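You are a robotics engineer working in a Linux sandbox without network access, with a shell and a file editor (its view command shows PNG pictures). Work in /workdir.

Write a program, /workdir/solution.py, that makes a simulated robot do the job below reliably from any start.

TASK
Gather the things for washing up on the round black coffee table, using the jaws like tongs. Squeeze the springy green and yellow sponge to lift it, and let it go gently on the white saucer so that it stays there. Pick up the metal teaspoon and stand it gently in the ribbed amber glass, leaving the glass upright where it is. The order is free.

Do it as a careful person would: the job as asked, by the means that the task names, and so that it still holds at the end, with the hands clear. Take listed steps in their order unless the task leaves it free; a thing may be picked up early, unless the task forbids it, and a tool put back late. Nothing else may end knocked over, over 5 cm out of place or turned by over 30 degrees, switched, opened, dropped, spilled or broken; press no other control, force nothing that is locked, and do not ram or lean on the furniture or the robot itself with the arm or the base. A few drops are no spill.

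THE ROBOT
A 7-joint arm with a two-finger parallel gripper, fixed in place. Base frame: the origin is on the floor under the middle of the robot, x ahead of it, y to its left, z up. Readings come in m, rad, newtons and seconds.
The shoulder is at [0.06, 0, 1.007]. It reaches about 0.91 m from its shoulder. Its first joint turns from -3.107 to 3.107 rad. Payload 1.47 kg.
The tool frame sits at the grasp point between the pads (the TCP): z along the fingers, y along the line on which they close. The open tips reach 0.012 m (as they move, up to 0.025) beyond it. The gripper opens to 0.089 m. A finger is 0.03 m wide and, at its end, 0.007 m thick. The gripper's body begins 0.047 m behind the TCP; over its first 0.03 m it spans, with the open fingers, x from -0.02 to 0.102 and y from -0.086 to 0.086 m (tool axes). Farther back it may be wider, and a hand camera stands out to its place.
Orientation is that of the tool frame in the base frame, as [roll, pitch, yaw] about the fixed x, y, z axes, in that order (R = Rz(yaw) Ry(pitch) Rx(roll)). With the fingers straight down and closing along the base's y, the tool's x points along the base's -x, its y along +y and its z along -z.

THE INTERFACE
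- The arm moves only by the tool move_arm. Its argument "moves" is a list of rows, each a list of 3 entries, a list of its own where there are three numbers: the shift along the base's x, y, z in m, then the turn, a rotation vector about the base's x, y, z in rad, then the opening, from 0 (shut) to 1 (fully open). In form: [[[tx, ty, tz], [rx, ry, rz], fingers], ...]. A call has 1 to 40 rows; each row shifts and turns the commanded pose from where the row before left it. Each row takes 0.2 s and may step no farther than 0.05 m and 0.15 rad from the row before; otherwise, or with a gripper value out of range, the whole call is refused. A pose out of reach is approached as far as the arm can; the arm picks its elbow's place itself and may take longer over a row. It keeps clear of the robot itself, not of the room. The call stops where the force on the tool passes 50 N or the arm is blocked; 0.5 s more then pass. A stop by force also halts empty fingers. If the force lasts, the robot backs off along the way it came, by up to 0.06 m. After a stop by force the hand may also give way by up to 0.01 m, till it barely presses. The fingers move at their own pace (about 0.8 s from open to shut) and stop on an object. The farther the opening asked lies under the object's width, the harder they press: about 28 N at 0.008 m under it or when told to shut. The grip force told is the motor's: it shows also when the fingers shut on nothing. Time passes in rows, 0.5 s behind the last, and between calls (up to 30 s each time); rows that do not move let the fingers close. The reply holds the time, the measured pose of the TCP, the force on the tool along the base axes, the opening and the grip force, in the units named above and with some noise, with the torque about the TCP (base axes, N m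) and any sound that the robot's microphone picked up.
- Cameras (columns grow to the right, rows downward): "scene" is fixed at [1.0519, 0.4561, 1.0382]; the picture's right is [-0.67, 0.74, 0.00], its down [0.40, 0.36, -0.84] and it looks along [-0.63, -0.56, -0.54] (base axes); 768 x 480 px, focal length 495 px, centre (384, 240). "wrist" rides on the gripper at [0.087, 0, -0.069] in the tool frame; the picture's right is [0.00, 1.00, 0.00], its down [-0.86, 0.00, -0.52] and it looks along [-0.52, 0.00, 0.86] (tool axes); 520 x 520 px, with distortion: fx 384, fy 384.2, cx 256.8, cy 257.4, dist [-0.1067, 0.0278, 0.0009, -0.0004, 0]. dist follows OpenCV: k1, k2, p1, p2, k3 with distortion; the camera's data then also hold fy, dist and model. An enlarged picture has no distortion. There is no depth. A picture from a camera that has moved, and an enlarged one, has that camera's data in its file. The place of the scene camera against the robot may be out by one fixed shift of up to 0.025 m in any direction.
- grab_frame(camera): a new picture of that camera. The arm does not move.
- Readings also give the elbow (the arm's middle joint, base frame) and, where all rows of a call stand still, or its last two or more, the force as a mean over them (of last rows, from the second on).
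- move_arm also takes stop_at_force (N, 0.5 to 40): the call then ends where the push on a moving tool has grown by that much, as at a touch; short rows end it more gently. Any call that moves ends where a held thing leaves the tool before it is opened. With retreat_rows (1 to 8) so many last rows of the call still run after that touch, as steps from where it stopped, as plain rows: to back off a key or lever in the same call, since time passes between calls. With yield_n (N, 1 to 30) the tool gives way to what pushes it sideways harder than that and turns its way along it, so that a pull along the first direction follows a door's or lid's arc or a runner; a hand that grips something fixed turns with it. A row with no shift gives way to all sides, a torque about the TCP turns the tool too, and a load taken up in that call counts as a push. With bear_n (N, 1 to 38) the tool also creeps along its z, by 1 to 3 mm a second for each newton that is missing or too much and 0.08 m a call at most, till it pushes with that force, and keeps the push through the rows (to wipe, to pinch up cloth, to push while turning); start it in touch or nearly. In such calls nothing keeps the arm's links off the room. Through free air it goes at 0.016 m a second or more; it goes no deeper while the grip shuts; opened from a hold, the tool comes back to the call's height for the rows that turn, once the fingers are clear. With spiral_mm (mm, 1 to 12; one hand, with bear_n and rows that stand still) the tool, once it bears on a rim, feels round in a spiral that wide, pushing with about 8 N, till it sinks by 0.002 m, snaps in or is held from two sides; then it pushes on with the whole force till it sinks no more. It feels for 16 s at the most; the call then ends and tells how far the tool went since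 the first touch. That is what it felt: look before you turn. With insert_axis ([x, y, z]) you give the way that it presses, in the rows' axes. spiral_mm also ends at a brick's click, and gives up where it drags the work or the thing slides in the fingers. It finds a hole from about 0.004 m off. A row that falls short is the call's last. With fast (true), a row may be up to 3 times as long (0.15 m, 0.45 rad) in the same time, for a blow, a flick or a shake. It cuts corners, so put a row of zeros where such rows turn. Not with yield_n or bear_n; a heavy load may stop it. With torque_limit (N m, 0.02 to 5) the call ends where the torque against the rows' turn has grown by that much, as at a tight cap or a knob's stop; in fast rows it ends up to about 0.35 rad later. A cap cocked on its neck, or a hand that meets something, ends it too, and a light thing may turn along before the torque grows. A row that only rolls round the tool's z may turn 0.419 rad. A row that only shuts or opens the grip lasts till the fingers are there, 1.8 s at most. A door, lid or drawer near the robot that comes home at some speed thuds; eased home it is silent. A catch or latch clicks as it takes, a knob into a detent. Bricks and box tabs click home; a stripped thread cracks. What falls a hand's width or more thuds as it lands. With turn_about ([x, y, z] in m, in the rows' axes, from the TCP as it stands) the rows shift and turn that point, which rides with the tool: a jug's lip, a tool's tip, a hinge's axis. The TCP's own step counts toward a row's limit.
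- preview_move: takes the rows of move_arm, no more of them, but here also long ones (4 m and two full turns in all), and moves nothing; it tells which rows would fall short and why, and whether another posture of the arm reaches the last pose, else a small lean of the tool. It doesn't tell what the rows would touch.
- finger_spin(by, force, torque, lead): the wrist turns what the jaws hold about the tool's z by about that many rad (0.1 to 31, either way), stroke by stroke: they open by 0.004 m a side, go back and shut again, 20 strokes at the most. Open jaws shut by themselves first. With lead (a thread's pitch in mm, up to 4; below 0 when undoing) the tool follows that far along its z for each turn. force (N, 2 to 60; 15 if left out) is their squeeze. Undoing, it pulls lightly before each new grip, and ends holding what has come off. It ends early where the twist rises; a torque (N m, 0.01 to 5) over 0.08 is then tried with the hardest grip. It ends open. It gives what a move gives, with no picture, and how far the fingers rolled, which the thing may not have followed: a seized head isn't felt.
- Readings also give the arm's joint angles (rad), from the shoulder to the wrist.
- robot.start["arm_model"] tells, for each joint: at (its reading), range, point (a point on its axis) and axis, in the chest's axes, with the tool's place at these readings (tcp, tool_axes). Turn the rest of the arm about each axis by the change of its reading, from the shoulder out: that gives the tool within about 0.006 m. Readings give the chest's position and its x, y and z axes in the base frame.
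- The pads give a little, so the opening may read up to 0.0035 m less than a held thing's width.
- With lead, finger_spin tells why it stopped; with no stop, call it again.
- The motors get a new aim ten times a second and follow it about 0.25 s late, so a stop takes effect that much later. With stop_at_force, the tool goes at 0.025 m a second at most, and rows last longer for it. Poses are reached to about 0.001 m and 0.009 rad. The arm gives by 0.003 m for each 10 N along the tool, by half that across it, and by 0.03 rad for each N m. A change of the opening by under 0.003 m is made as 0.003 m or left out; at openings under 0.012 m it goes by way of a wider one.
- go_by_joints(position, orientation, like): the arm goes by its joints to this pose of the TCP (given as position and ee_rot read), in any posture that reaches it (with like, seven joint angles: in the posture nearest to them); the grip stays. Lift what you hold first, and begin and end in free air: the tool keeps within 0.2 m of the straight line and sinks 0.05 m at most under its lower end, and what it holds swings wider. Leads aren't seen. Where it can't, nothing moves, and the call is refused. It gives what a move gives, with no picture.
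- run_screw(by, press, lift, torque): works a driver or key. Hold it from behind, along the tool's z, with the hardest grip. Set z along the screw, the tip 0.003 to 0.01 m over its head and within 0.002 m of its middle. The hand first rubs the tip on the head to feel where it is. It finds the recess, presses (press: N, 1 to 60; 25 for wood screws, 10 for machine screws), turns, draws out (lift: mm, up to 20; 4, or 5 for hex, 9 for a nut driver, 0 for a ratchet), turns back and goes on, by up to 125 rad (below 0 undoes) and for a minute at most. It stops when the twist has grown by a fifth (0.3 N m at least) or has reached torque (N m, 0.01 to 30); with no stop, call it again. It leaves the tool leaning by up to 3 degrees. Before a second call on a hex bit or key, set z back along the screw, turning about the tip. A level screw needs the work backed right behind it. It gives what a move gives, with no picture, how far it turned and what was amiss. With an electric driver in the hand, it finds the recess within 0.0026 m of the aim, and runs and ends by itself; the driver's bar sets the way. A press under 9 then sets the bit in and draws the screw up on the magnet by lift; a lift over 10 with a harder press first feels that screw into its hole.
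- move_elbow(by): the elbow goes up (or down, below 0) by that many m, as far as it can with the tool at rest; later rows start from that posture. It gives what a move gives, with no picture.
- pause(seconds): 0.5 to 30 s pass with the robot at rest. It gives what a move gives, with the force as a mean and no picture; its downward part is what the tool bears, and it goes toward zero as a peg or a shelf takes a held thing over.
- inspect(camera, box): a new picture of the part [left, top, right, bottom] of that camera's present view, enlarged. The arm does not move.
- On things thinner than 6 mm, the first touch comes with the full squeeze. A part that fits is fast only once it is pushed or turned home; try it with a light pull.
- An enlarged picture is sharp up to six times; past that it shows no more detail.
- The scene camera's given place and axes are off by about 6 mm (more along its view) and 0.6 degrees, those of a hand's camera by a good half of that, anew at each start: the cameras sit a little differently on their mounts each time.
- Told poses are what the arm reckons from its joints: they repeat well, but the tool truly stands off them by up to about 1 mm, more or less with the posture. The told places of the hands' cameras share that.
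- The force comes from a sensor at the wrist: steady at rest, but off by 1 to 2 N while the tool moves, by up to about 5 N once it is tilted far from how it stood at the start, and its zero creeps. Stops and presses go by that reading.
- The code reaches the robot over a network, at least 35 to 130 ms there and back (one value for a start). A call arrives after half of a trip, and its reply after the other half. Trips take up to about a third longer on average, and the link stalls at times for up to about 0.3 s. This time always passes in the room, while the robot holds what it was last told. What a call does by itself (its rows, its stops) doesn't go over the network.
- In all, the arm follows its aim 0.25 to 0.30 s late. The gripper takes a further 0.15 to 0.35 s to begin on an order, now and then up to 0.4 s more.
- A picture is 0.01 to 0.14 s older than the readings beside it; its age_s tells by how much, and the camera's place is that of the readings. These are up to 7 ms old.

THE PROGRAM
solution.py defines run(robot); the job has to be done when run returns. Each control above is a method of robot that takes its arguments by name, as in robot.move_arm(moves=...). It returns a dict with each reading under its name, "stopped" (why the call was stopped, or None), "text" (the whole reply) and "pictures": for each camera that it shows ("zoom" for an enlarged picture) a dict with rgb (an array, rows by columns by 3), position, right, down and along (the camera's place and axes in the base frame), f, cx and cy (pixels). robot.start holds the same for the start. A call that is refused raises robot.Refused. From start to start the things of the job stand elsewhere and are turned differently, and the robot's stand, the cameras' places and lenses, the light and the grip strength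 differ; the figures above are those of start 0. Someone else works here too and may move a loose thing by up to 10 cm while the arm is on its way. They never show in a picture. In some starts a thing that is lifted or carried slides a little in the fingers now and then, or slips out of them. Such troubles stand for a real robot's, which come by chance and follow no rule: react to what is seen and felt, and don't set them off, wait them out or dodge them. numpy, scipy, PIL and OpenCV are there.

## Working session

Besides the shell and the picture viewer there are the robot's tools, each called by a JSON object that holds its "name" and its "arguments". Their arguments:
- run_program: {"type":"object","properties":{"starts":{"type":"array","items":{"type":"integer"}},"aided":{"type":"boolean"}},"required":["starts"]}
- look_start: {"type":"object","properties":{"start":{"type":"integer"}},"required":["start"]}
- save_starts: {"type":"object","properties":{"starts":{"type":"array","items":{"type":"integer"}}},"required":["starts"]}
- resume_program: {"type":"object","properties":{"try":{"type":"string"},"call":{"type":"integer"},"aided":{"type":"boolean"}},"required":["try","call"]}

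Start 0 reads:
t: 0.0
position: [0.4228, -0.316, 0.8459]
ee_rot: [3.142, 0.0, -3.142]
wrist_force: [0.0, 0.0, 0.0]
moment: [0.0, 0.0, 0.0]
width: 0.0887
gripper_force: 0.1
joint angles: [-0.497, 0.208, -0.225, 2.166, 0.066, 0.775, 2.377]
elbow: [0.152, -0.063, 1.2829]
chest position: [0.0002, 0.0, 1.0071]
chest axes: [[1.0, -0.0002, 0.0], [0.0002, 1.0, 0.0], [0.0, 0.0, 1.0]]
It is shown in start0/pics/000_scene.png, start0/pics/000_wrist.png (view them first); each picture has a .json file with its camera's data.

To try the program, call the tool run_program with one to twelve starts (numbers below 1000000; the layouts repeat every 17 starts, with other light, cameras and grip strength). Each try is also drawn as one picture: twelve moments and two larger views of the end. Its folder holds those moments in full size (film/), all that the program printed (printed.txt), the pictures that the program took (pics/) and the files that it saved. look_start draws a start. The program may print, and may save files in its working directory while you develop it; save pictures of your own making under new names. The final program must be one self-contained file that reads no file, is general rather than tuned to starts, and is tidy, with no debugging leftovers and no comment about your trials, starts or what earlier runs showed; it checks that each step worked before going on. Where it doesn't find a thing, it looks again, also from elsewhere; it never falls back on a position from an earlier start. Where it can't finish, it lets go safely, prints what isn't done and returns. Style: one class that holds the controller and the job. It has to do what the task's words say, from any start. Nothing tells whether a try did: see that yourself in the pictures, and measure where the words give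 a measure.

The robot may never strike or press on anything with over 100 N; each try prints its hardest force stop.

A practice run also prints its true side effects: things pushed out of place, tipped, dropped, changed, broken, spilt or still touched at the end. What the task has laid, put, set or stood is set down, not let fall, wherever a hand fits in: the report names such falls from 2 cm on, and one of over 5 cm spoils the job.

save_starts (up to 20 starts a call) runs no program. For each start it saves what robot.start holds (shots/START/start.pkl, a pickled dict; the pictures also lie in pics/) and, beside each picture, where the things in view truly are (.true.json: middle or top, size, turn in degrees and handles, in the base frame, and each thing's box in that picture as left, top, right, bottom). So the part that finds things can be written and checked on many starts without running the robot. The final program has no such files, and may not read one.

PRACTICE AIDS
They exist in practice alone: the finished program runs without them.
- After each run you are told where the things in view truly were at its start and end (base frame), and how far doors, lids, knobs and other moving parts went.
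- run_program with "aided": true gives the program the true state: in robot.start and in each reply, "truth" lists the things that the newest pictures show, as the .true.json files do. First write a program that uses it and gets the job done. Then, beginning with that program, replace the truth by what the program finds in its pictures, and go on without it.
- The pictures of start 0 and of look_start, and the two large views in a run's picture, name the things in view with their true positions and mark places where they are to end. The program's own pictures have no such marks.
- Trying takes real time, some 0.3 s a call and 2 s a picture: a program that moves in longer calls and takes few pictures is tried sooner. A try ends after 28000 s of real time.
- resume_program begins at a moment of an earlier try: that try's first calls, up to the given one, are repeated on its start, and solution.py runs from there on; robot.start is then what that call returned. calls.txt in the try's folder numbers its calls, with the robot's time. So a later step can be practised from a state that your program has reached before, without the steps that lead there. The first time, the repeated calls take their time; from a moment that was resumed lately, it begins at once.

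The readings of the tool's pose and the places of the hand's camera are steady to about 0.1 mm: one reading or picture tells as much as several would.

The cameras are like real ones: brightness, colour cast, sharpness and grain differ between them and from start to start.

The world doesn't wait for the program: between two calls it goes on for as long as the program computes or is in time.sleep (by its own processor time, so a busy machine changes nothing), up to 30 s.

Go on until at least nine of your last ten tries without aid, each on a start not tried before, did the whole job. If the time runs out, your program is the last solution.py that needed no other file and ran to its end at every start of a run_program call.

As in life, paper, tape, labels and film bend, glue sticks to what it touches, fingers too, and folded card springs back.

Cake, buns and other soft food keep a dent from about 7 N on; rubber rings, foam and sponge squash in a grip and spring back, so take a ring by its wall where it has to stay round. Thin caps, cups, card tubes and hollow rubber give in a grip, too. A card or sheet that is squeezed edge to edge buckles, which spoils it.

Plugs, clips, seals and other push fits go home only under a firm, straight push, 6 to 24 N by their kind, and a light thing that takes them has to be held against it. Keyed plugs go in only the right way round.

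```bash
cd /workdir; ls -laR . | head -50; cat start0/pics/*.json
```

```text
.:
total 16
drwxr-xr-x  4 agent agent 4096 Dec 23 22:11 .
drwxr-xr-x 22 root  root  4096 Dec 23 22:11 ..
drwxr-xr-x  2 agent agent 4096 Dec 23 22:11 pics
drwxr-xr-x  3 agent agent 4096 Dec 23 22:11 start0

./pics:
total 8
drwxr-xr-x 2 agent agent 4096 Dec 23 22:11 .
drwxr-xr-x 4 agent agent 4096 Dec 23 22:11 ..

./start0:
total 12
drwxr-xr-x 3 agent agent 4096 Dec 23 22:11 .
drwxr-xr-x 4 agent agent 4096 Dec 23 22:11 ..
drwxr-xr-x 2 agent agent 4096 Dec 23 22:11 pics

./start0/pics:
total 952
drwxr-xr-x 2 agent agent   4096 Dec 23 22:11 .
drwxr-xr-x 3 agent agent   4096 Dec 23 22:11 ..
-rw-r--r-- 1 agent agent    198 Jan  1  1970 000_scene.json
-rw-r--r-- 1 agent agent 581509 Jan  1  1970 000_scene.png
-rw-r--r-- 1 agent agent    269 Jan  1  1970 000_wrist.json
-rw-r--r-- 1 agent agent 376668 Jan  1  1970 000_wrist.png
{"position": [1.0519, 0.4561, 1.0382], "right": [-0.6675, 0.7446, 0.0], "down": [0.4044, 0.3625, -0.8397], "along": [-0.6252, -0.5604, -0.5431], "f": 495.2, "cx": 384.0, "cy": 240.0, "age_s": 0.066}{"position": [0.3361, -0.3167, 0.9136], "right": [0.002, 1.0, -0.0], "down": [0.856, -0.0016, 0.517], "along": [0.517, -0.0011, -0.856], "f": 384.0, "cx": 256.8, "cy": 257.4, "fy": 384.2, "dist": [-0.1067, 0.0278, 0.0009, -0.0004, 0], "model": "radial", "age_s": 0.022}
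```

View /workdir/start0/pics/000_scene.png

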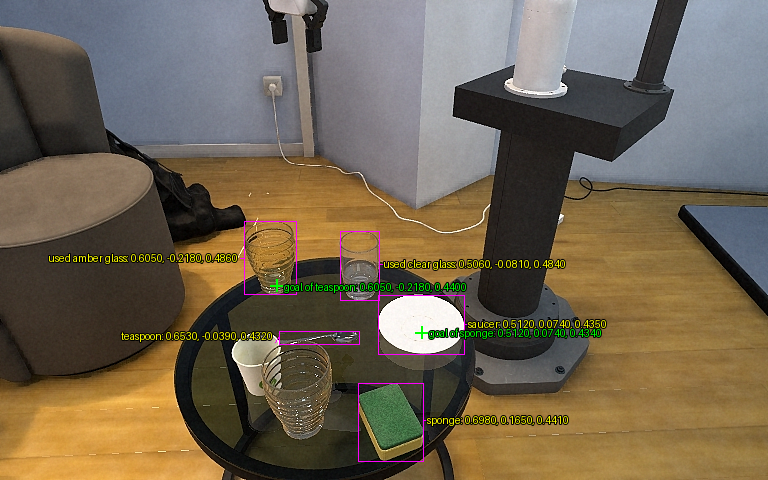

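View /workdir/start0/pics/000_wrist.png

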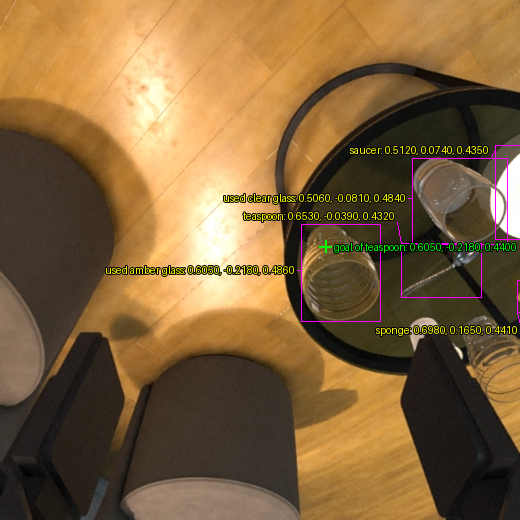

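{"name": "save_starts", "arguments": {"starts": [0,1,2,3,4,5,6,7,8,9,10,11,12,13,14,15,16]}}

```text
shots/0: start.pkl, pics/000_scene.true.json, pics/000_wrist.true.json
shots/1: start.pkl, pics/000_scene.true.json, pics/000_wrist.true.json
shots/2: start.pkl, pics/000_scene.true.json, pics/000_wrist.true.json
shots/3: start.pkl, pics/000_scene.true.json, pics/000_wrist.true.json
shots/4: start.pkl, pics/000_scene.true.json, pics/000_wrist.true.json
shots/5: start.pkl, pics/000_scene.true.json, pics/000_wrist.true.json
shots/6: start.pkl, pics/000_scene.true.json, pics/000_wrist.true.json
shots/7: start.pkl, pics/000_scene.true.json, pics/000_wrist.true.json
shots/8: start.pkl, pics/000_scene.true.json, pics/000_wrist.true.json
shots/9: start.pkl, pics/000_scene.true.json, pics/000_wrist.true.json
shots/10: start.pkl, pics/000_scene.true.json, pics/000_wrist.true.json
shots/11: start.pkl, pics/000_scene.true.json, pics/000_wrist.true.json
shots/12: start.pkl, pics/000_scene.true.json, pics/000_wrist.true.json
shots/13: start.pkl, pics/000_scene.true.json, pics/000_wrist.true.json
shots/14: start.pkl, pics/000_scene.true.json, pics/000_wrist.true.json
shots/15: start.pkl, pics/000_scene.true.json, pics/000_wrist.true.json
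shots/16: start.pkl, pics/000_scene.true.json, pics/000_wrist.true.json
```

```bash
cd /workdir; nproc; free -g; python3 -c "import cv2,scipy,numpy,PIL;print(cv2.__version__,scipy.__version__,numpy.__version__)"; python3 --version; pip list 2>/dev/null
```

```text
2
               total        used        free      shared  buff/cache   available
Mem:               3           0           3           0           0           3
Swap:              0           0           0
4.12.0 1.16.1 2.3.5
Python 3.13.15
```

```bash
cd /workdir; cat shots/0/pics/*.true.json; echo; python3 -c "
import pickle,numpy as np
d=pickle.load(open('shots/0/start.pkl','rb'))
for k,v in d.items():
    if k=='pictures':
        for c,p in v.items(): print(c,{a:(b if a!='rgb' else b.shape) for a,b in p.items()})
    else: print(k,repr(v))
"; ls shots/0/pics
```

```text
{"time_s": 0.0, "things": [{"name": "sponge", "centre": [0.698, 0.165, 0.441], "corners": [[0.69, 0.218, 0.428], [0.652, 0.137, 0.428], [0.706, 0.111, 0.442], [0.744, 0.192, 0.454]], "top_z": 0.457, "box": [358, 383, 423, 461]}, {"name": "saucer", "centre": [0.512, 0.074, 0.435], "size": [0.15, 0.148, 0.02], "yaw": 45.0, "tilt": 0, "foot_top_z": [0.425, 0.445], "box": [378, 295, 464, 354]}, {"name": "teaspoon", "centre": [0.653, -0.039, 0.432], "size": [0.14, 0.029, 0.014], "yaw": 135.0, "tilt": 0, "foot_top_z": [0.425, 0.439], "handles": [[0.667, -0.053, 0.432]], "box": [279, 331, 359, 344]}, {"name": "used amber glass", "centre": [0.605, -0.218, 0.486], "size": [0.092, 0.09, 0.122], "yaw": -144.0, "tilt": 0, "foot_top_z": [0.425, 0.547], "box": [244, 221, 296, 294]}, {"name": "used clear glass", "centre": [0.506, -0.081, 0.484], "size": [0.074, 0.072, 0.118], "yaw": 45.0, "tilt": 0, "foot_top_z": [0.425, 0.543], "box": [340, 231, 379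, 300]}]}{"time_s": 0.0, "things": [{"name": "sponge", "centre": [0.698, 0.165, 0.441], "corners": [[0.69, 0.218, 0.428], [0.652, 0.137, 0.428], [0.706, 0.111, 0.442], [0.744, 0.192, 0.454]], "top_z": 0.457, "box": [517, 280, 532, 312]}, {"name": "saucer", "centre": [0.512, 0.074, 0.435], "size": [0.15, 0.148, 0.02], "yaw": 45.0, "tilt": 0, "foot_top_z": [0.425, 0.445], "box": [495, 145, 532, 239]}, {"name": "teaspoon", "centre": [0.653, -0.039, 0.432], "size": [0.14, 0.029, 0.014], "yaw": 135.0, "tilt": 0, "foot_top_z": [0.425, 0.439], "handles": [[0.667, -0.053, 0.432]], "box": [401, 243, 481, 297]}, {"name": "used amber glass", "centre": [0.605, -0.218, 0.486], "size": [0.092, 0.09, 0.122], "yaw": -144.0, "tilt": 0, "foot_top_z": [0.425, 0.547], "box": [301, 224, 380, 321]}, {"name": "used clear glass", "centre": [0.506, -0.081, 0.484], "size": [0.074, 0.072, 0.118], "yaw": 45.0, "tilt": 0, "foot_top_z": [0.425, 0.543], "box": [412, 158, 507, 244]}]}
stopped None
text 't: 0.0\nposition: [0.4228, -0.316, 0.8459]\nee_rot: [3.142, 0.0, -3.142]\nwrist_force: [0.0, 0.0, 0.0]\nmoment: [0.0, 0.0, 0.0]\nwidth: 0.0887\ngripper_force: 0.1\njoint angles: [-0.497, 0.208, -0.225, 2.166, 0.066, 0.775, 2.377]\nelbow: [0.152, -0.063, 1.2829]\nchest position: [0.0002, 0.0, 1.0071]\nchest axes: [[1.0, -0.0002, 0.0], [0.0002, 1.0, 0.0], [0.0, 0.0, 1.0]]'
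t 0.0
position [0.4228, -0.316, 0.8459]
ee_rot [3.142, 0.0, -3.142]
wrist_force [0.0, 0.0, 0.0]
moment [0.0, 0.0, 0.0]
width 0.0887
gripper_force 0.1
joint angles [-0.497, 0.208, -0.225, 2.166, 0.066, 0.775, 2.377]
elbow [0.152, -0.063, 1.2829]
chest position [0.0002, 0.0, 1.0071]
chest axes [[1.0, -0.0002, 0.0], [0.0002, 1.0, 0.0], [0.0, 0.0, 1.0]]
scene {'position': array([1.0519, 0.4561, 1.0382]), 'right': array([-0.6675,  0.7446,  0.    ]), 'down': array([ 0.4044,  0.3625, -0.8397]), 'along': array([-0.6252, -0.5604, -0.5431]), 'f': 495.2, 'cx': 384.0, 'cy': 240.0, 'age_s': 0.066, 'rgb': (480, 768, 3)}
wrist {'position': array([ 0.3361, -0.3167,  0.9136]), 'right': array([ 0.002,  1.   , -0.   ]), 'down': array([ 0.856 , -0.0016,  0.517 ]), 'along': array([ 0.517 , -0.0011, -0.856 ]), 'f': 384.0, 'cx': 256.8, 'cy': 257.4, 'fy': 384.2, 'dist': array([-0.1067,  0.0278,  0.0009, -0.0004,  0.    ]), 'model': 'radial', 'age_s': 0.022, 'rgb': (520, 520, 3)}
arm_model {'at': [-0.49655, 0.20752, -0.2248, 2.16526, 0.06562, 0.7744, 2.37784], 'range': [[-3.05433, 3.05433], [-2.02458, 2.05949], [-3.05433, 3.05433], [-0.05236, 3.15905], [-3.05433, 3.05433], [-1.65806, 3.10669], [-3.05433, 3.05433]], 'point': [[0.06, 0.0, 0.0], [0.06, 0.0, 0.0], [0.1131, -0.0288, 0.2867], [0.1515, -0.0629, 0.2762], [0.368, -0.2632, 0.0856], [0.368, -0.2632, 0.0856], [0.423, -0.3158, -0.0114]], 'axis': [[0.0, 0.0, 1.0], [0.4765, 0.8792, 0.0], [0.1812, -0.0982, 0.9785], [0.6563, 0.7531, -0.046], [0.5053, -0.484, -0.7144], [0.6916, 0.7222, -0.0001], [0.0004, -0.0004, -1.0]], 'slides': [False, False, False, False, False, False, False], 'tcp': [0.423, -0.3159, -0.1612], 'tool_axes': [[-1.0, 0.0, -0.0004], [0.0, 1.0, -0.0004], [0.0004, -0.0004, -1.0]]}
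000_scene.json
000_scene.png
000_scene.true.json
000_wrist.json
000_wrist.png
000_wrist.true.json
```

```bash
cd /workdir; cat > sumry.py <<'E'
import pickle,json,numpy as np
from PIL import Image
ims=[];ws=[]
for s in range(17):
    d=pickle.load(open(f'shots/{s}/start.pkl','rb'))
    t=json.load(open(f'shots/{s}/pics/000_scene.true.json'))
    print(s,d['position'],d['ee_rot'],d['chest position'],d['arm_model']['point'][0],d['joint angles'])
    p=d['pictures']['scene']
    print('   cam',p['position'],p['along'],p['f'],p['rgb'].shape, d['pictures']['wrist']['f'],d['pictures']['wrist']['dist'])
    for th in t['things']:
        print('     ',th['name'],th['centre'],th.get('size'),th.get('yaw'),th.get('foot_top_z'),th.get('handles',''),th.get('corners',''),th.get('top_z',''))
    ims.append(p['rgb']);ws.append(d['pictures']['wrist']['rgb'])
for k in range(0,17,6):
    sheet=Image.new('RGB',(768*2,480*3))
    for i,im in enumerate(ims[k:k+6]): sheet.paste(Image.fromarray(im),((i%2)*768,(i//2)*480))
    sheet.save(f'/tmp/sheet{k}.png')
E
python3 sumry.py
```

```text
0 [0.4228, -0.316, 0.8459] [3.142, 0.0, -3.142] [0.0002, 0.0, 1.0071] [0.06, 0.0, 0.0] [-0.497, 0.208, -0.225, 2.166, 0.066, 0.775, 2.377]
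   cam [1.0519 0.4561 1.0382] [-0.6252 -0.5604 -0.5431] 495.2 (480, 768, 3) 384.0 [-0.1067  0.0278  0.0009 -0.0004  0.    ]
      sponge [0.698, 0.165, 0.441] None None None  [[0.69, 0.218, 0.428], [0.652, 0.137, 0.428], [0.706, 0.111, 0.442], [0.744, 0.192, 0.454]] 0.457
      saucer [0.512, 0.074, 0.435] [0.15, 0.148, 0.02] 45.0 [0.425, 0.445]   
      teaspoon [0.653, -0.039, 0.432] [0.14, 0.029, 0.014] 135.0 [0.425, 0.439] [[0.667, -0.053, 0.432]]  
      used amber glass [0.605, -0.218, 0.486] [0.092, 0.09, 0.122] -144.0 [0.425, 0.547]   
      used clear glass [0.506, -0.081, 0.484] [0.074, 0.072, 0.118] 45.0 [0.425, 0.543]   
1 [0.3567, 0.2848, 0.7872] [3.141, 0.0, -3.141] [-0.0001, 0.0001, 1.0071] [0.06, 0.0, 0.0] [0.654, 0.147, 0.108, 2.463, -0.031, 0.536, -2.353]
   cam [0.8371 0.6032 1.1231] [-0.6672 -0.3998 -0.6285] 569.6 (480, 768, 3) 384.0 [-0.1067  0.0278  0.0009 -0.0004  0.    ]
      sponge [0.44, 0.387, 0.441] None None None  [[0.442, 0.441, 0.428], [0.389, 0.369, 0.442], [0.438, 0.334, 0.428], [0.49, 0.406, 0.428]] 0.457
      saucer [0.314, 0.45, 0.435] [0.15, 0.148, 0.02] 45.0 [0.425, 0.445]   
      teaspoon [0.462, 0.155, 0.432] [0.14, 0.029, 0.014] 37.0 [0.425, 0.439] [[0.446, 0.143, 0.432]]  
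      used amber glass [0.398, 0.218, 0.486] [0.092, 0.09, 0.122] -126.0 [0.425, 0.547]   
      used clear glass [0.308, 0.295, 0.484] [0.074, 0.072, 0.118] 45.0 [0.425, 0.543]   
      used paper cup [0.575, 0.34, 0.464] [0.066, 0.065, 0.078] 165.0 [0.425, 0.503]   
      used smoked glass [0.578, 0.442, 0.486] [0.092, 0.09, 0.122] 45.0 [0.425, 0.547]   
2 [0.3802, -0.0956, 0.8464] [-3.142, 0.002, -3.142] [-0.0, 0.0, 1.007] [0.06, 0.0, 0.0] [-1.354, -0.517, 1.096, 2.658, 0.632, 0.843, 2.372]
   cam [ 0.6224 -0.4437  1.1043] [-0.1979  0.7796 -0.5941] 527.8 (480, 768, 3) 384.0 [-0.1067  0.0278  0.0009 -0.0004  0.    ]
      sponge [0.57, 0.048, 0.441] None None None  [[0.604, 0.007, 0.428], [0.595, 0.096, 0.428], [0.536, 0.09, 0.428], [0.545, 0.001, 0.454]] 0.457
      saucer [0.686, 0.133, 0.435] [0.15, 0.148, 0.02] -135.0 [0.425, 0.445]   
      teaspoon [0.537, 0.216, 0.432] [0.14, 0.029, 0.014] 56.0 [0.425, 0.439] [[0.527, 0.2, 0.432]]  
      used amber glass [0.578, 0.369, 0.486] [0.092, 0.09, 0.122] 55.0 [0.425, 0.547]   
      used smoked glass [0.421, 0.141, 0.486] [0.092, 0.09, 0.122] -135.0 [0.425, 0.547]   
3 [0.6375, -0.0625, 0.796] [-3.14, 0.0, -3.14] [-0.0001, -0.0, 1.0071] [0.06, 0.0, 0.0] [-0.887, 0.88, 0.986, 1.703, -0.841, 1.042, -2.749]
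   cam [0.0083 0.4912 1.2618] [ 0.6253 -0.2721 -0.7314] 659.4 (480, 768, 3) 384.0 [-0.1067  0.0278  0.0009 -0.0004  0.    ]
      sponge [0.471, 0.218, 0.441] None None None  [[0.473, 0.164, 0.428], [0.52, 0.24, 0.442], [0.469, 0.272, 0.428], [0.422, 0.195, 0.428]] 0.457
      saucer [0.625, 0.285, 0.435] [0.15, 0.148, 0.02] -135.0 [0.425, 0.445]   
      teaspoon [0.484, 0.399, 0.432] [0.14, 0.029, 0.014] -45.0 [0.425, 0.439] [[0.47, 0.412, 0.432]]  
      used amber glass [0.481, 0.538, 0.486] [0.092, 0.09, 0.122] -39.0 [0.425, 0.547]   
4 [0.3213, 0.2332, 0.7888] [3.141, 0.0, 3.142] [-0.0001, -0.0001, 1.0069] [0.06, 0.0, 0.0] [0.728, -0.026, 0.0, 2.677, 0.0, 0.49, -2.414]
   cam [0.9254 0.2148 1.2654] [-0.6097  0.0386 -0.7917] 584.4 (480, 768, 3) 384.0 [-0.1067  0.0278  0.0009 -0.0004  0.    ]
      sponge [0.503, 0.061, 0.441] None None None  [[0.555, 0.044, 0.442], [0.538, 0.102, 0.428], [0.452, 0.077, 0.428], [0.469, 0.02, 0.428]] 0.457
      saucer [0.635, 0.154, 0.435] [0.15, 0.148, 0.02] -135.0 [0.425, 0.445]   
      teaspoon [0.506, 0.295, 0.432] [0.14, 0.029, 0.014] 132.0 [0.425, 0.439] [[0.519, 0.281, 0.432]]  
      used amber glass [0.505, 0.444, 0.486] [0.092, 0.09, 0.122] -123.0 [0.425, 0.547]   
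      used smoked glass [0.371, 0.162, 0.486] [0.092, 0.09, 0.122] -135.0 [0.425, 0.547]   
      used paper cup [0.374, 0.263, 0.464] [0.066, 0.065, 0.078] -15.0 [0.425, 0.503]   
5 [0.5046, -0.1327, 0.8415] [3.141, 0.0, 3.142] [-0.0001, -0.0, 1.0071] [0.06, 0.0, 0.0] [0.342, 0.201, -0.642, 2.234, 0.175, 0.754, 2.723]
   cam [0.9709 0.1275 1.2689] [-6.031e-01 -3.000e-04 -7.977e-01] 584.8 (480, 768, 3) 384.0 [-0.1067  0.0278  0.0009 -0.0004  0.    ]
      sponge [0.548, 0.009, 0.441] None None None  [[0.588, -0.027, 0.454], [0.597, 0.032, 0.428], [0.508, 0.046, 0.428], [0.499, -0.013, 0.428]] 0.457
      saucer [0.698, 0.066, 0.435] [0.15, 0.148, 0.02] -45.0 [0.425, 0.445]   
      teaspoon [0.511, 0.237, 0.432] [0.14, 0.029, 0.014] 130.0 [0.425, 0.439] [[0.524, 0.222, 0.432]]  
      used amber glass [0.559, 0.361, 0.486] [0.092, 0.09, 0.122] -82.0 [0.425, 0.547]   
      used smoked glass [0.439, 0.089, 0.486] [0.092, 0.09, 0.122] -135.0 [0.425, 0.547]   
6 [0.3691, -0.1208, 0.8653] [-3.141, 0.0, -3.14] [-0.0001, 0.0002, 1.007] [0.06, 0.0, 0.0] [-1.026, -0.387, 0.668, 2.665, 0.326, 0.813, 2.513]
   cam [0.0507 0.5746 1.2095] [ 0.4352 -0.5531 -0.7105] 536.3 (480, 768, 3) 384.0 [-0.1067  0.0278  0.0009 -0.0004  0.    ]
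      sponge [0.53, 0.338, 0.441] None None None  [[0.506, 0.386, 0.442], [0.496, 0.297, 0.454], [0.555, 0.29, 0.428], [0.565, 0.379, 0.428]] 0.457
      saucer [0.351, 0.267, 0.435] [0.15, 0.148, 0.02] 45.0 [0.425, 0.445]   
      teaspoon [0.493, 0.154, 0.432] [0.14, 0.029, 0.014] 135.0 [0.425, 0.439] [[0.506, 0.14, 0.432]]  
      used amber glass [0.476, 0.026, 0.486] [0.092, 0.09, 0.122] -43.0 [0.425, 0.547]   
7 [0.6407, -0.0139, 0.8389] [-3.141, 0.0, 3.14] [-0.0, 0.0, 1.0072] [0.06, 0.0, 0.0] [-0.778, 0.756, 0.953, 1.695, -0.693, 1.065, -2.74]
   cam [0.9068 0.1021 1.3549] [-0.5756  0.1723 -0.7994] 659.4 (480, 768, 3) 384.0 [-0.1067  0.0278  0.0009 -0.0004  0.    ]
      sponge [0.438, 0.535, 0.441] None None None  [[0.384, 0.528, 0.428], [0.424, 0.483, 0.442], [0.491, 0.542, 0.454], [0.452, 0.587, 0.428]] 0.457
      saucer [0.32, 0.444, 0.435] [0.15, 0.148, 0.02] 45.0 [0.425, 0.445]   
      teaspoon [0.357, 0.218, 0.432] [0.14, 0.029, 0.014] -137.0 [0.425, 0.439] [[0.371, 0.232, 0.432]]  
      used amber glass [0.511, 0.174, 0.486] [0.092, 0.09, 0.122] 147.0 [0.425, 0.547]   
8 [0.4134, 0.2179, 0.7782] [-3.141, 0.0, -3.141] [-0.0, -0.0002, 1.0069] [0.06, 0.0, 0.0] [0.028, 0.208, 0.506, 2.447, -0.204, 0.52, -2.44]
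   cam [0.8864 0.6105 1.1007] [-0.4941 -0.5989 -0.6302] 492.1 (480, 768, 3) 384.0 [-0.1067  0.0278  0.0009 -0.0004  0.    ]
      sponge [0.61, 0.316, 0.441] None None None  [[0.582, 0.362, 0.454], [0.557, 0.307, 0.428], [0.639, 0.27, 0.428], [0.663, 0.325, 0.428]] 0.457
      saucer [0.448, 0.222, 0.435] [0.15, 0.148, 0.02] 45.0 [0.425, 0.445]   
      teaspoon [0.589, 0.109, 0.432] [0.14, 0.029, 0.014] 135.0 [0.425, 0.439] [[0.603, 0.096, 0.432]]  
      used amber glass [0.595, -0.031, 0.486] [0.092, 0.09, 0.122] 105.0 [0.425, 0.547]   
      used clear glass [0.442, 0.067, 0.484] [0.074, 0.072, 0.118] 45.0 [0.425, 0.543]   
      used smoked glass [0.712, 0.215, 0.486] [0.092, 0.09, 0.122] 45.0 [0.425, 0.547]   
      used paper cup [0.709, 0.113, 0.464] [0.066, 0.065, 0.078] 165.0 [0.425, 0.503]   
9 [0.4387, 0.2128, 0.8049] [-3.142, 0.002, -3.138] [-0.0001, 0.0001, 1.007] [0.06, 0.0, 0.0] [0.007, 0.183, 0.499, 2.37, -0.154, 0.616, -2.52]
   cam [0.8398 0.5971 1.2351] [-0.3968 -0.5067 -0.7654] 468.9 (480, 768, 3) 384.0 [-0.1067  0.0278  0.0009 -0.0004  0.    ]
      sponge [0.618, 0.4, 0.441] None None None  [[0.624, 0.454, 0.442], [0.566, 0.385, 0.428], [0.612, 0.347, 0.442], [0.67, 0.415, 0.454]] 0.457
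      saucer [0.469, 0.295, 0.435] [0.15, 0.148, 0.02] 45.0 [0.425, 0.445]   
      teaspoon [0.611, 0.181, 0.432] [0.14, 0.029, 0.014] 135.0 [0.425, 0.439] [[0.624, 0.168, 0.432]]  
      used amber glass [0.622, 0.026, 0.486] [0.092, 0.09, 0.122] -81.0 [0.425, 0.547]   
      used clear glass [0.463, 0.14, 0.484] [0.074, 0.072, 0.118] 45.0 [0.425, 0.543]   
      used smoked glass [0.734, 0.287, 0.486] [0.092, 0.09, 0.122] 45.0 [0.425, 0.547]   
10 [0.3591, 0.3905, 0.7914] [3.141, 0.0, -3.14] [0.0, 0.0001, 1.0069] [0.06, 0.0, 0.0] [0.899, 0.342, 0.017, 2.154, -0.009, 0.646, -2.218]
   cam [1.0176 0.2439 1.2456] [-0.6173 -0.0674 -0.7838] 576.5 (480, 768, 3) 384.0 [-0.1067  0.0278  0.0009 -0.0004  0.    ]
      sponge [0.488, 0.289, 0.441] None None None  [[0.445, 0.257, 0.428], [0.502, 0.237, 0.442], [0.531, 0.322, 0.454], [0.474, 0.341, 0.428]] 0.457
      saucer [0.409, 0.123, 0.435] [0.15, 0.148, 0.02] 90.0 [0.425, 0.445]   
      teaspoon [0.589, 0.143, 0.432] [0.14, 0.029, 0.014] -180.0 [0.425, 0.439] [[0.609, 0.143, 0.432]]  
      used amber glass [0.737, 0.075, 0.486] [0.092, 0.09, 0.122] -158.0 [0.425, 0.547]   
      used smoked glass [0.602, 0.305, 0.486] [0.092, 0.09, 0.122] 90.0 [0.425, 0.547]   
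11 [0.4172, 0.2426, 0.8385] [-3.141, 0.002, -3.141] [0.0001, -0.0001, 1.0069] [0.06, 0.0, 0.0] [0.195, 0.082, 0.401, 2.36, -0.049, 0.707, -2.508]
   cam [ 0.6282 -0.327   1.2487] [-0.2219  0.5681 -0.7924] 601.3 (480, 768, 3) 384.0 [-0.1067  0.0278  0.0009 -0.0004  0.    ]
      sponge [0.618, 0.371, 0.441] None None None  [[0.569, 0.392, 0.428], [0.617, 0.317, 0.428], [0.667, 0.349, 0.428], [0.619, 0.424, 0.454]] 0.457
      saucer [0.466, 0.298, 0.435] [0.15, 0.148, 0.02] 45.0 [0.425, 0.445]   
      teaspoon [0.547, 0.12, 0.432] [0.14, 0.029, 0.014] 44.0 [0.425, 0.439] [[0.533, 0.107, 0.432]]  
      used amber glass [0.588, 0.006, 0.486] [0.092, 0.09, 0.122] -165.0 [0.425, 0.547]   
      used clear glass [0.46, 0.143, 0.484] [0.074, 0.072, 0.118] 45.0 [0.425, 0.543]   
12 [0.2274, 0.2999, 0.8129] [3.14, 0.002, -3.14] [-0.0001, 0.0001, 1.0071] [0.06, 0.0, 0.0] [1.051, -0.126, 0.01, 2.69, 0.002, 0.576, -2.082]
   cam [ 0.7112 -0.4252  1.0339] [-0.3555  0.787  -0.5043] 530.3 (480, 768, 3) 384.0 [-0.1067  0.0278  0.0009 -0.0004  0.    ]
      sponge [0.52, 0.102, 0.441] None None None  [[0.574, 0.107, 0.428], [0.536, 0.153, 0.428], [0.467, 0.097, 0.454], [0.504, 0.05, 0.428]] 0.457
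      saucer [0.663, 0.182, 0.435] [0.15, 0.148, 0.02] -135.0 [0.425, 0.445]   
      teaspoon [0.521, 0.295, 0.432] [0.14, 0.029, 0.014] -45.0 [0.425, 0.439] [[0.508, 0.308, 0.432]]  
      used amber glass [0.505, 0.471, 0.486] [0.092, 0.09, 0.122] 161.0 [0.425, 0.547]   
      used smoked glass [0.398, 0.189, 0.486] [0.092, 0.09, 0.122] -135.0 [0.425, 0.547]   
      used paper cup [0.401, 0.291, 0.464] [0.066, 0.065, 0.078] -15.0 [0.425, 0.503]   
13 [0.3108, 0.3491, 0.7759] [3.142, 0.0, 3.141] [-0.0, -0.0002, 1.0071] [0.06, 0.0, 0.0] [0.948, 0.223, 0.002, 2.398, -0.002, 0.52, -2.192]
   cam [0.862  0.0873 1.2386] [-0.6088  0.2175 -0.7629] 659.4 (480, 768, 3) 384.0 [-0.1067  0.0278  0.0009 -0.0004  0.    ]
      sponge [0.477, 0.526, 0.441] None None None  [[0.443, 0.568, 0.428], [0.451, 0.479, 0.428], [0.51, 0.484, 0.442], [0.503, 0.573, 0.454]] 0.457
      saucer [0.322, 0.442, 0.435] [0.15, 0.148, 0.02] 45.0 [0.425, 0.445]   
      teaspoon [0.464, 0.328, 0.432] [0.14, 0.029, 0.014] 135.0 [0.425, 0.439] [[0.477, 0.315, 0.432]]  
      used amber glass [0.484, 0.178, 0.486] [0.092, 0.09, 0.122] 35.0 [0.425, 0.547]   
      used clear glass [0.316, 0.287, 0.484] [0.074, 0.072, 0.118] 45.0 [0.425, 0.543]   
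      used smoked glass [0.587, 0.434, 0.486] [0.092, 0.09, 0.122] 45.0 [0.425, 0.547]   
      used paper cup [0.584, 0.332, 0.464] [0.066, 0.065, 0.078] 165.0 [0.425, 0.503]   
14 [0.5222, 0.1133, 0.7857] [-3.142, 0.0, 3.141] [-0.0001, 0.0001, 1.0069] [0.06, 0.0, 0.0] [-0.681, 0.527, 0.939, 2.183, -0.649, 0.737, -2.443]
   cam [0.458  0.7503 1.2047] [ 0.0252 -0.6777 -0.7349] 490.0 (480, 768, 3) 384.0 [-0.1067  0.0278  0.0009 -0.0004  0.    ]
      sponge [0.636, 0.412, 0.441] None None None  [[0.583, 0.414, 0.428], [0.613, 0.363, 0.428], [0.69, 0.409, 0.442], [0.659, 0.46, 0.428]] 0.457
      saucer [0.499, 0.344, 0.435] [0.15, 0.148, 0.02] 45.0 [0.425, 0.445]   
      teaspoon [0.613, 0.204, 0.432] [0.14, 0.029, 0.014] -132.0 [0.425, 0.439] [[0.626, 0.219, 0.432]]  
      used amber glass [0.598, 0.059, 0.486] [0.092, 0.09, 0.122] -77.0 [0.425, 0.547]   
      used clear glass [0.493, 0.189, 0.484] [0.074, 0.072, 0.118] 45.0 [0.425, 0.543]   
      used paper cup [0.76, 0.235, 0.464] [0.066, 0.065, 0.078] 165.0 [0.425, 0.503]   
      used smoked glass [0.763, 0.336, 0.486] [0.092, 0.09, 0.122] 45.0 [0.425, 0.547]   
15 [0.3715, 0.0809, 0.8405] [3.142, 0.0, -3.141] [0.0001, 0.0002, 1.007] [0.06, 0.0, 0.0] [1.117, -0.433, -0.908, 2.716, -0.496, 0.768, -2.515]
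   cam [0.5865 0.8412 1.4444] [-0.1656 -0.6597 -0.7331] 659.4 (480, 768, 3) 384.0 [-0.1067  0.0278  0.0009 -0.0004  0.    ]
      sponge [0.544, 0.255, 0.441] None None None  [[0.527, 0.306, 0.428], [0.503, 0.22, 0.428], [0.561, 0.204, 0.428], [0.585, 0.29, 0.454]] 0.457
      saucer [0.404, 0.178, 0.435] [0.15, 0.148, 0.02] 45.0 [0.425, 0.445]   
      teaspoon [0.6, -0.097, 0.432] [0.14, 0.029, 0.014] 31.0 [0.425, 0.439] [[0.584, -0.107, 0.432]]  
      used amber glass [0.472, -0.069, 0.486] [0.092, 0.09, 0.122] 154.0 [0.425, 0.547]   
      used clear glass [0.398, 0.024, 0.484] [0.074, 0.072, 0.118] 45.0 [0.425, 0.543]   
16 [0.2576, 0.3617, 0.8295] [3.142, 0.0, -3.142] [0.0002, -0.0001, 1.0071] [0.06, 0.0, 0.0] [1.038, 0.038, 0.033, 2.438, -0.002, 0.665, -2.07]
   cam [ 0.7319 -0.1489  1.278 ] [-0.4552  0.4063 -0.7923] 563.8 (480, 768, 3) 384.0 [-0.1067  0.0278  0.0009 -0.0004  0.    ]
      sponge [0.587, 0.377, 0.441] None None None  [[0.567, 0.428, 0.428], [0.533, 0.378, 0.428], [0.607, 0.327, 0.442], [0.641, 0.377, 0.428]] 0.457
      saucer [0.394, 0.299, 0.435] [0.15, 0.148, 0.02] 45.0 [0.425, 0.445]   
      teaspoon [0.535, 0.186, 0.432] [0.14, 0.029, 0.014] 135.0 [0.425, 0.439] [[0.549, 0.173, 0.432]]  
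      used amber glass [0.503, 0.022, 0.486] [0.092, 0.09, 0.122] 131.0 [0.425, 0.547]   
      used clear glass [0.388, 0.144, 0.484] [0.074, 0.072, 0.118] 45.0 [0.425, 0.543]   
```

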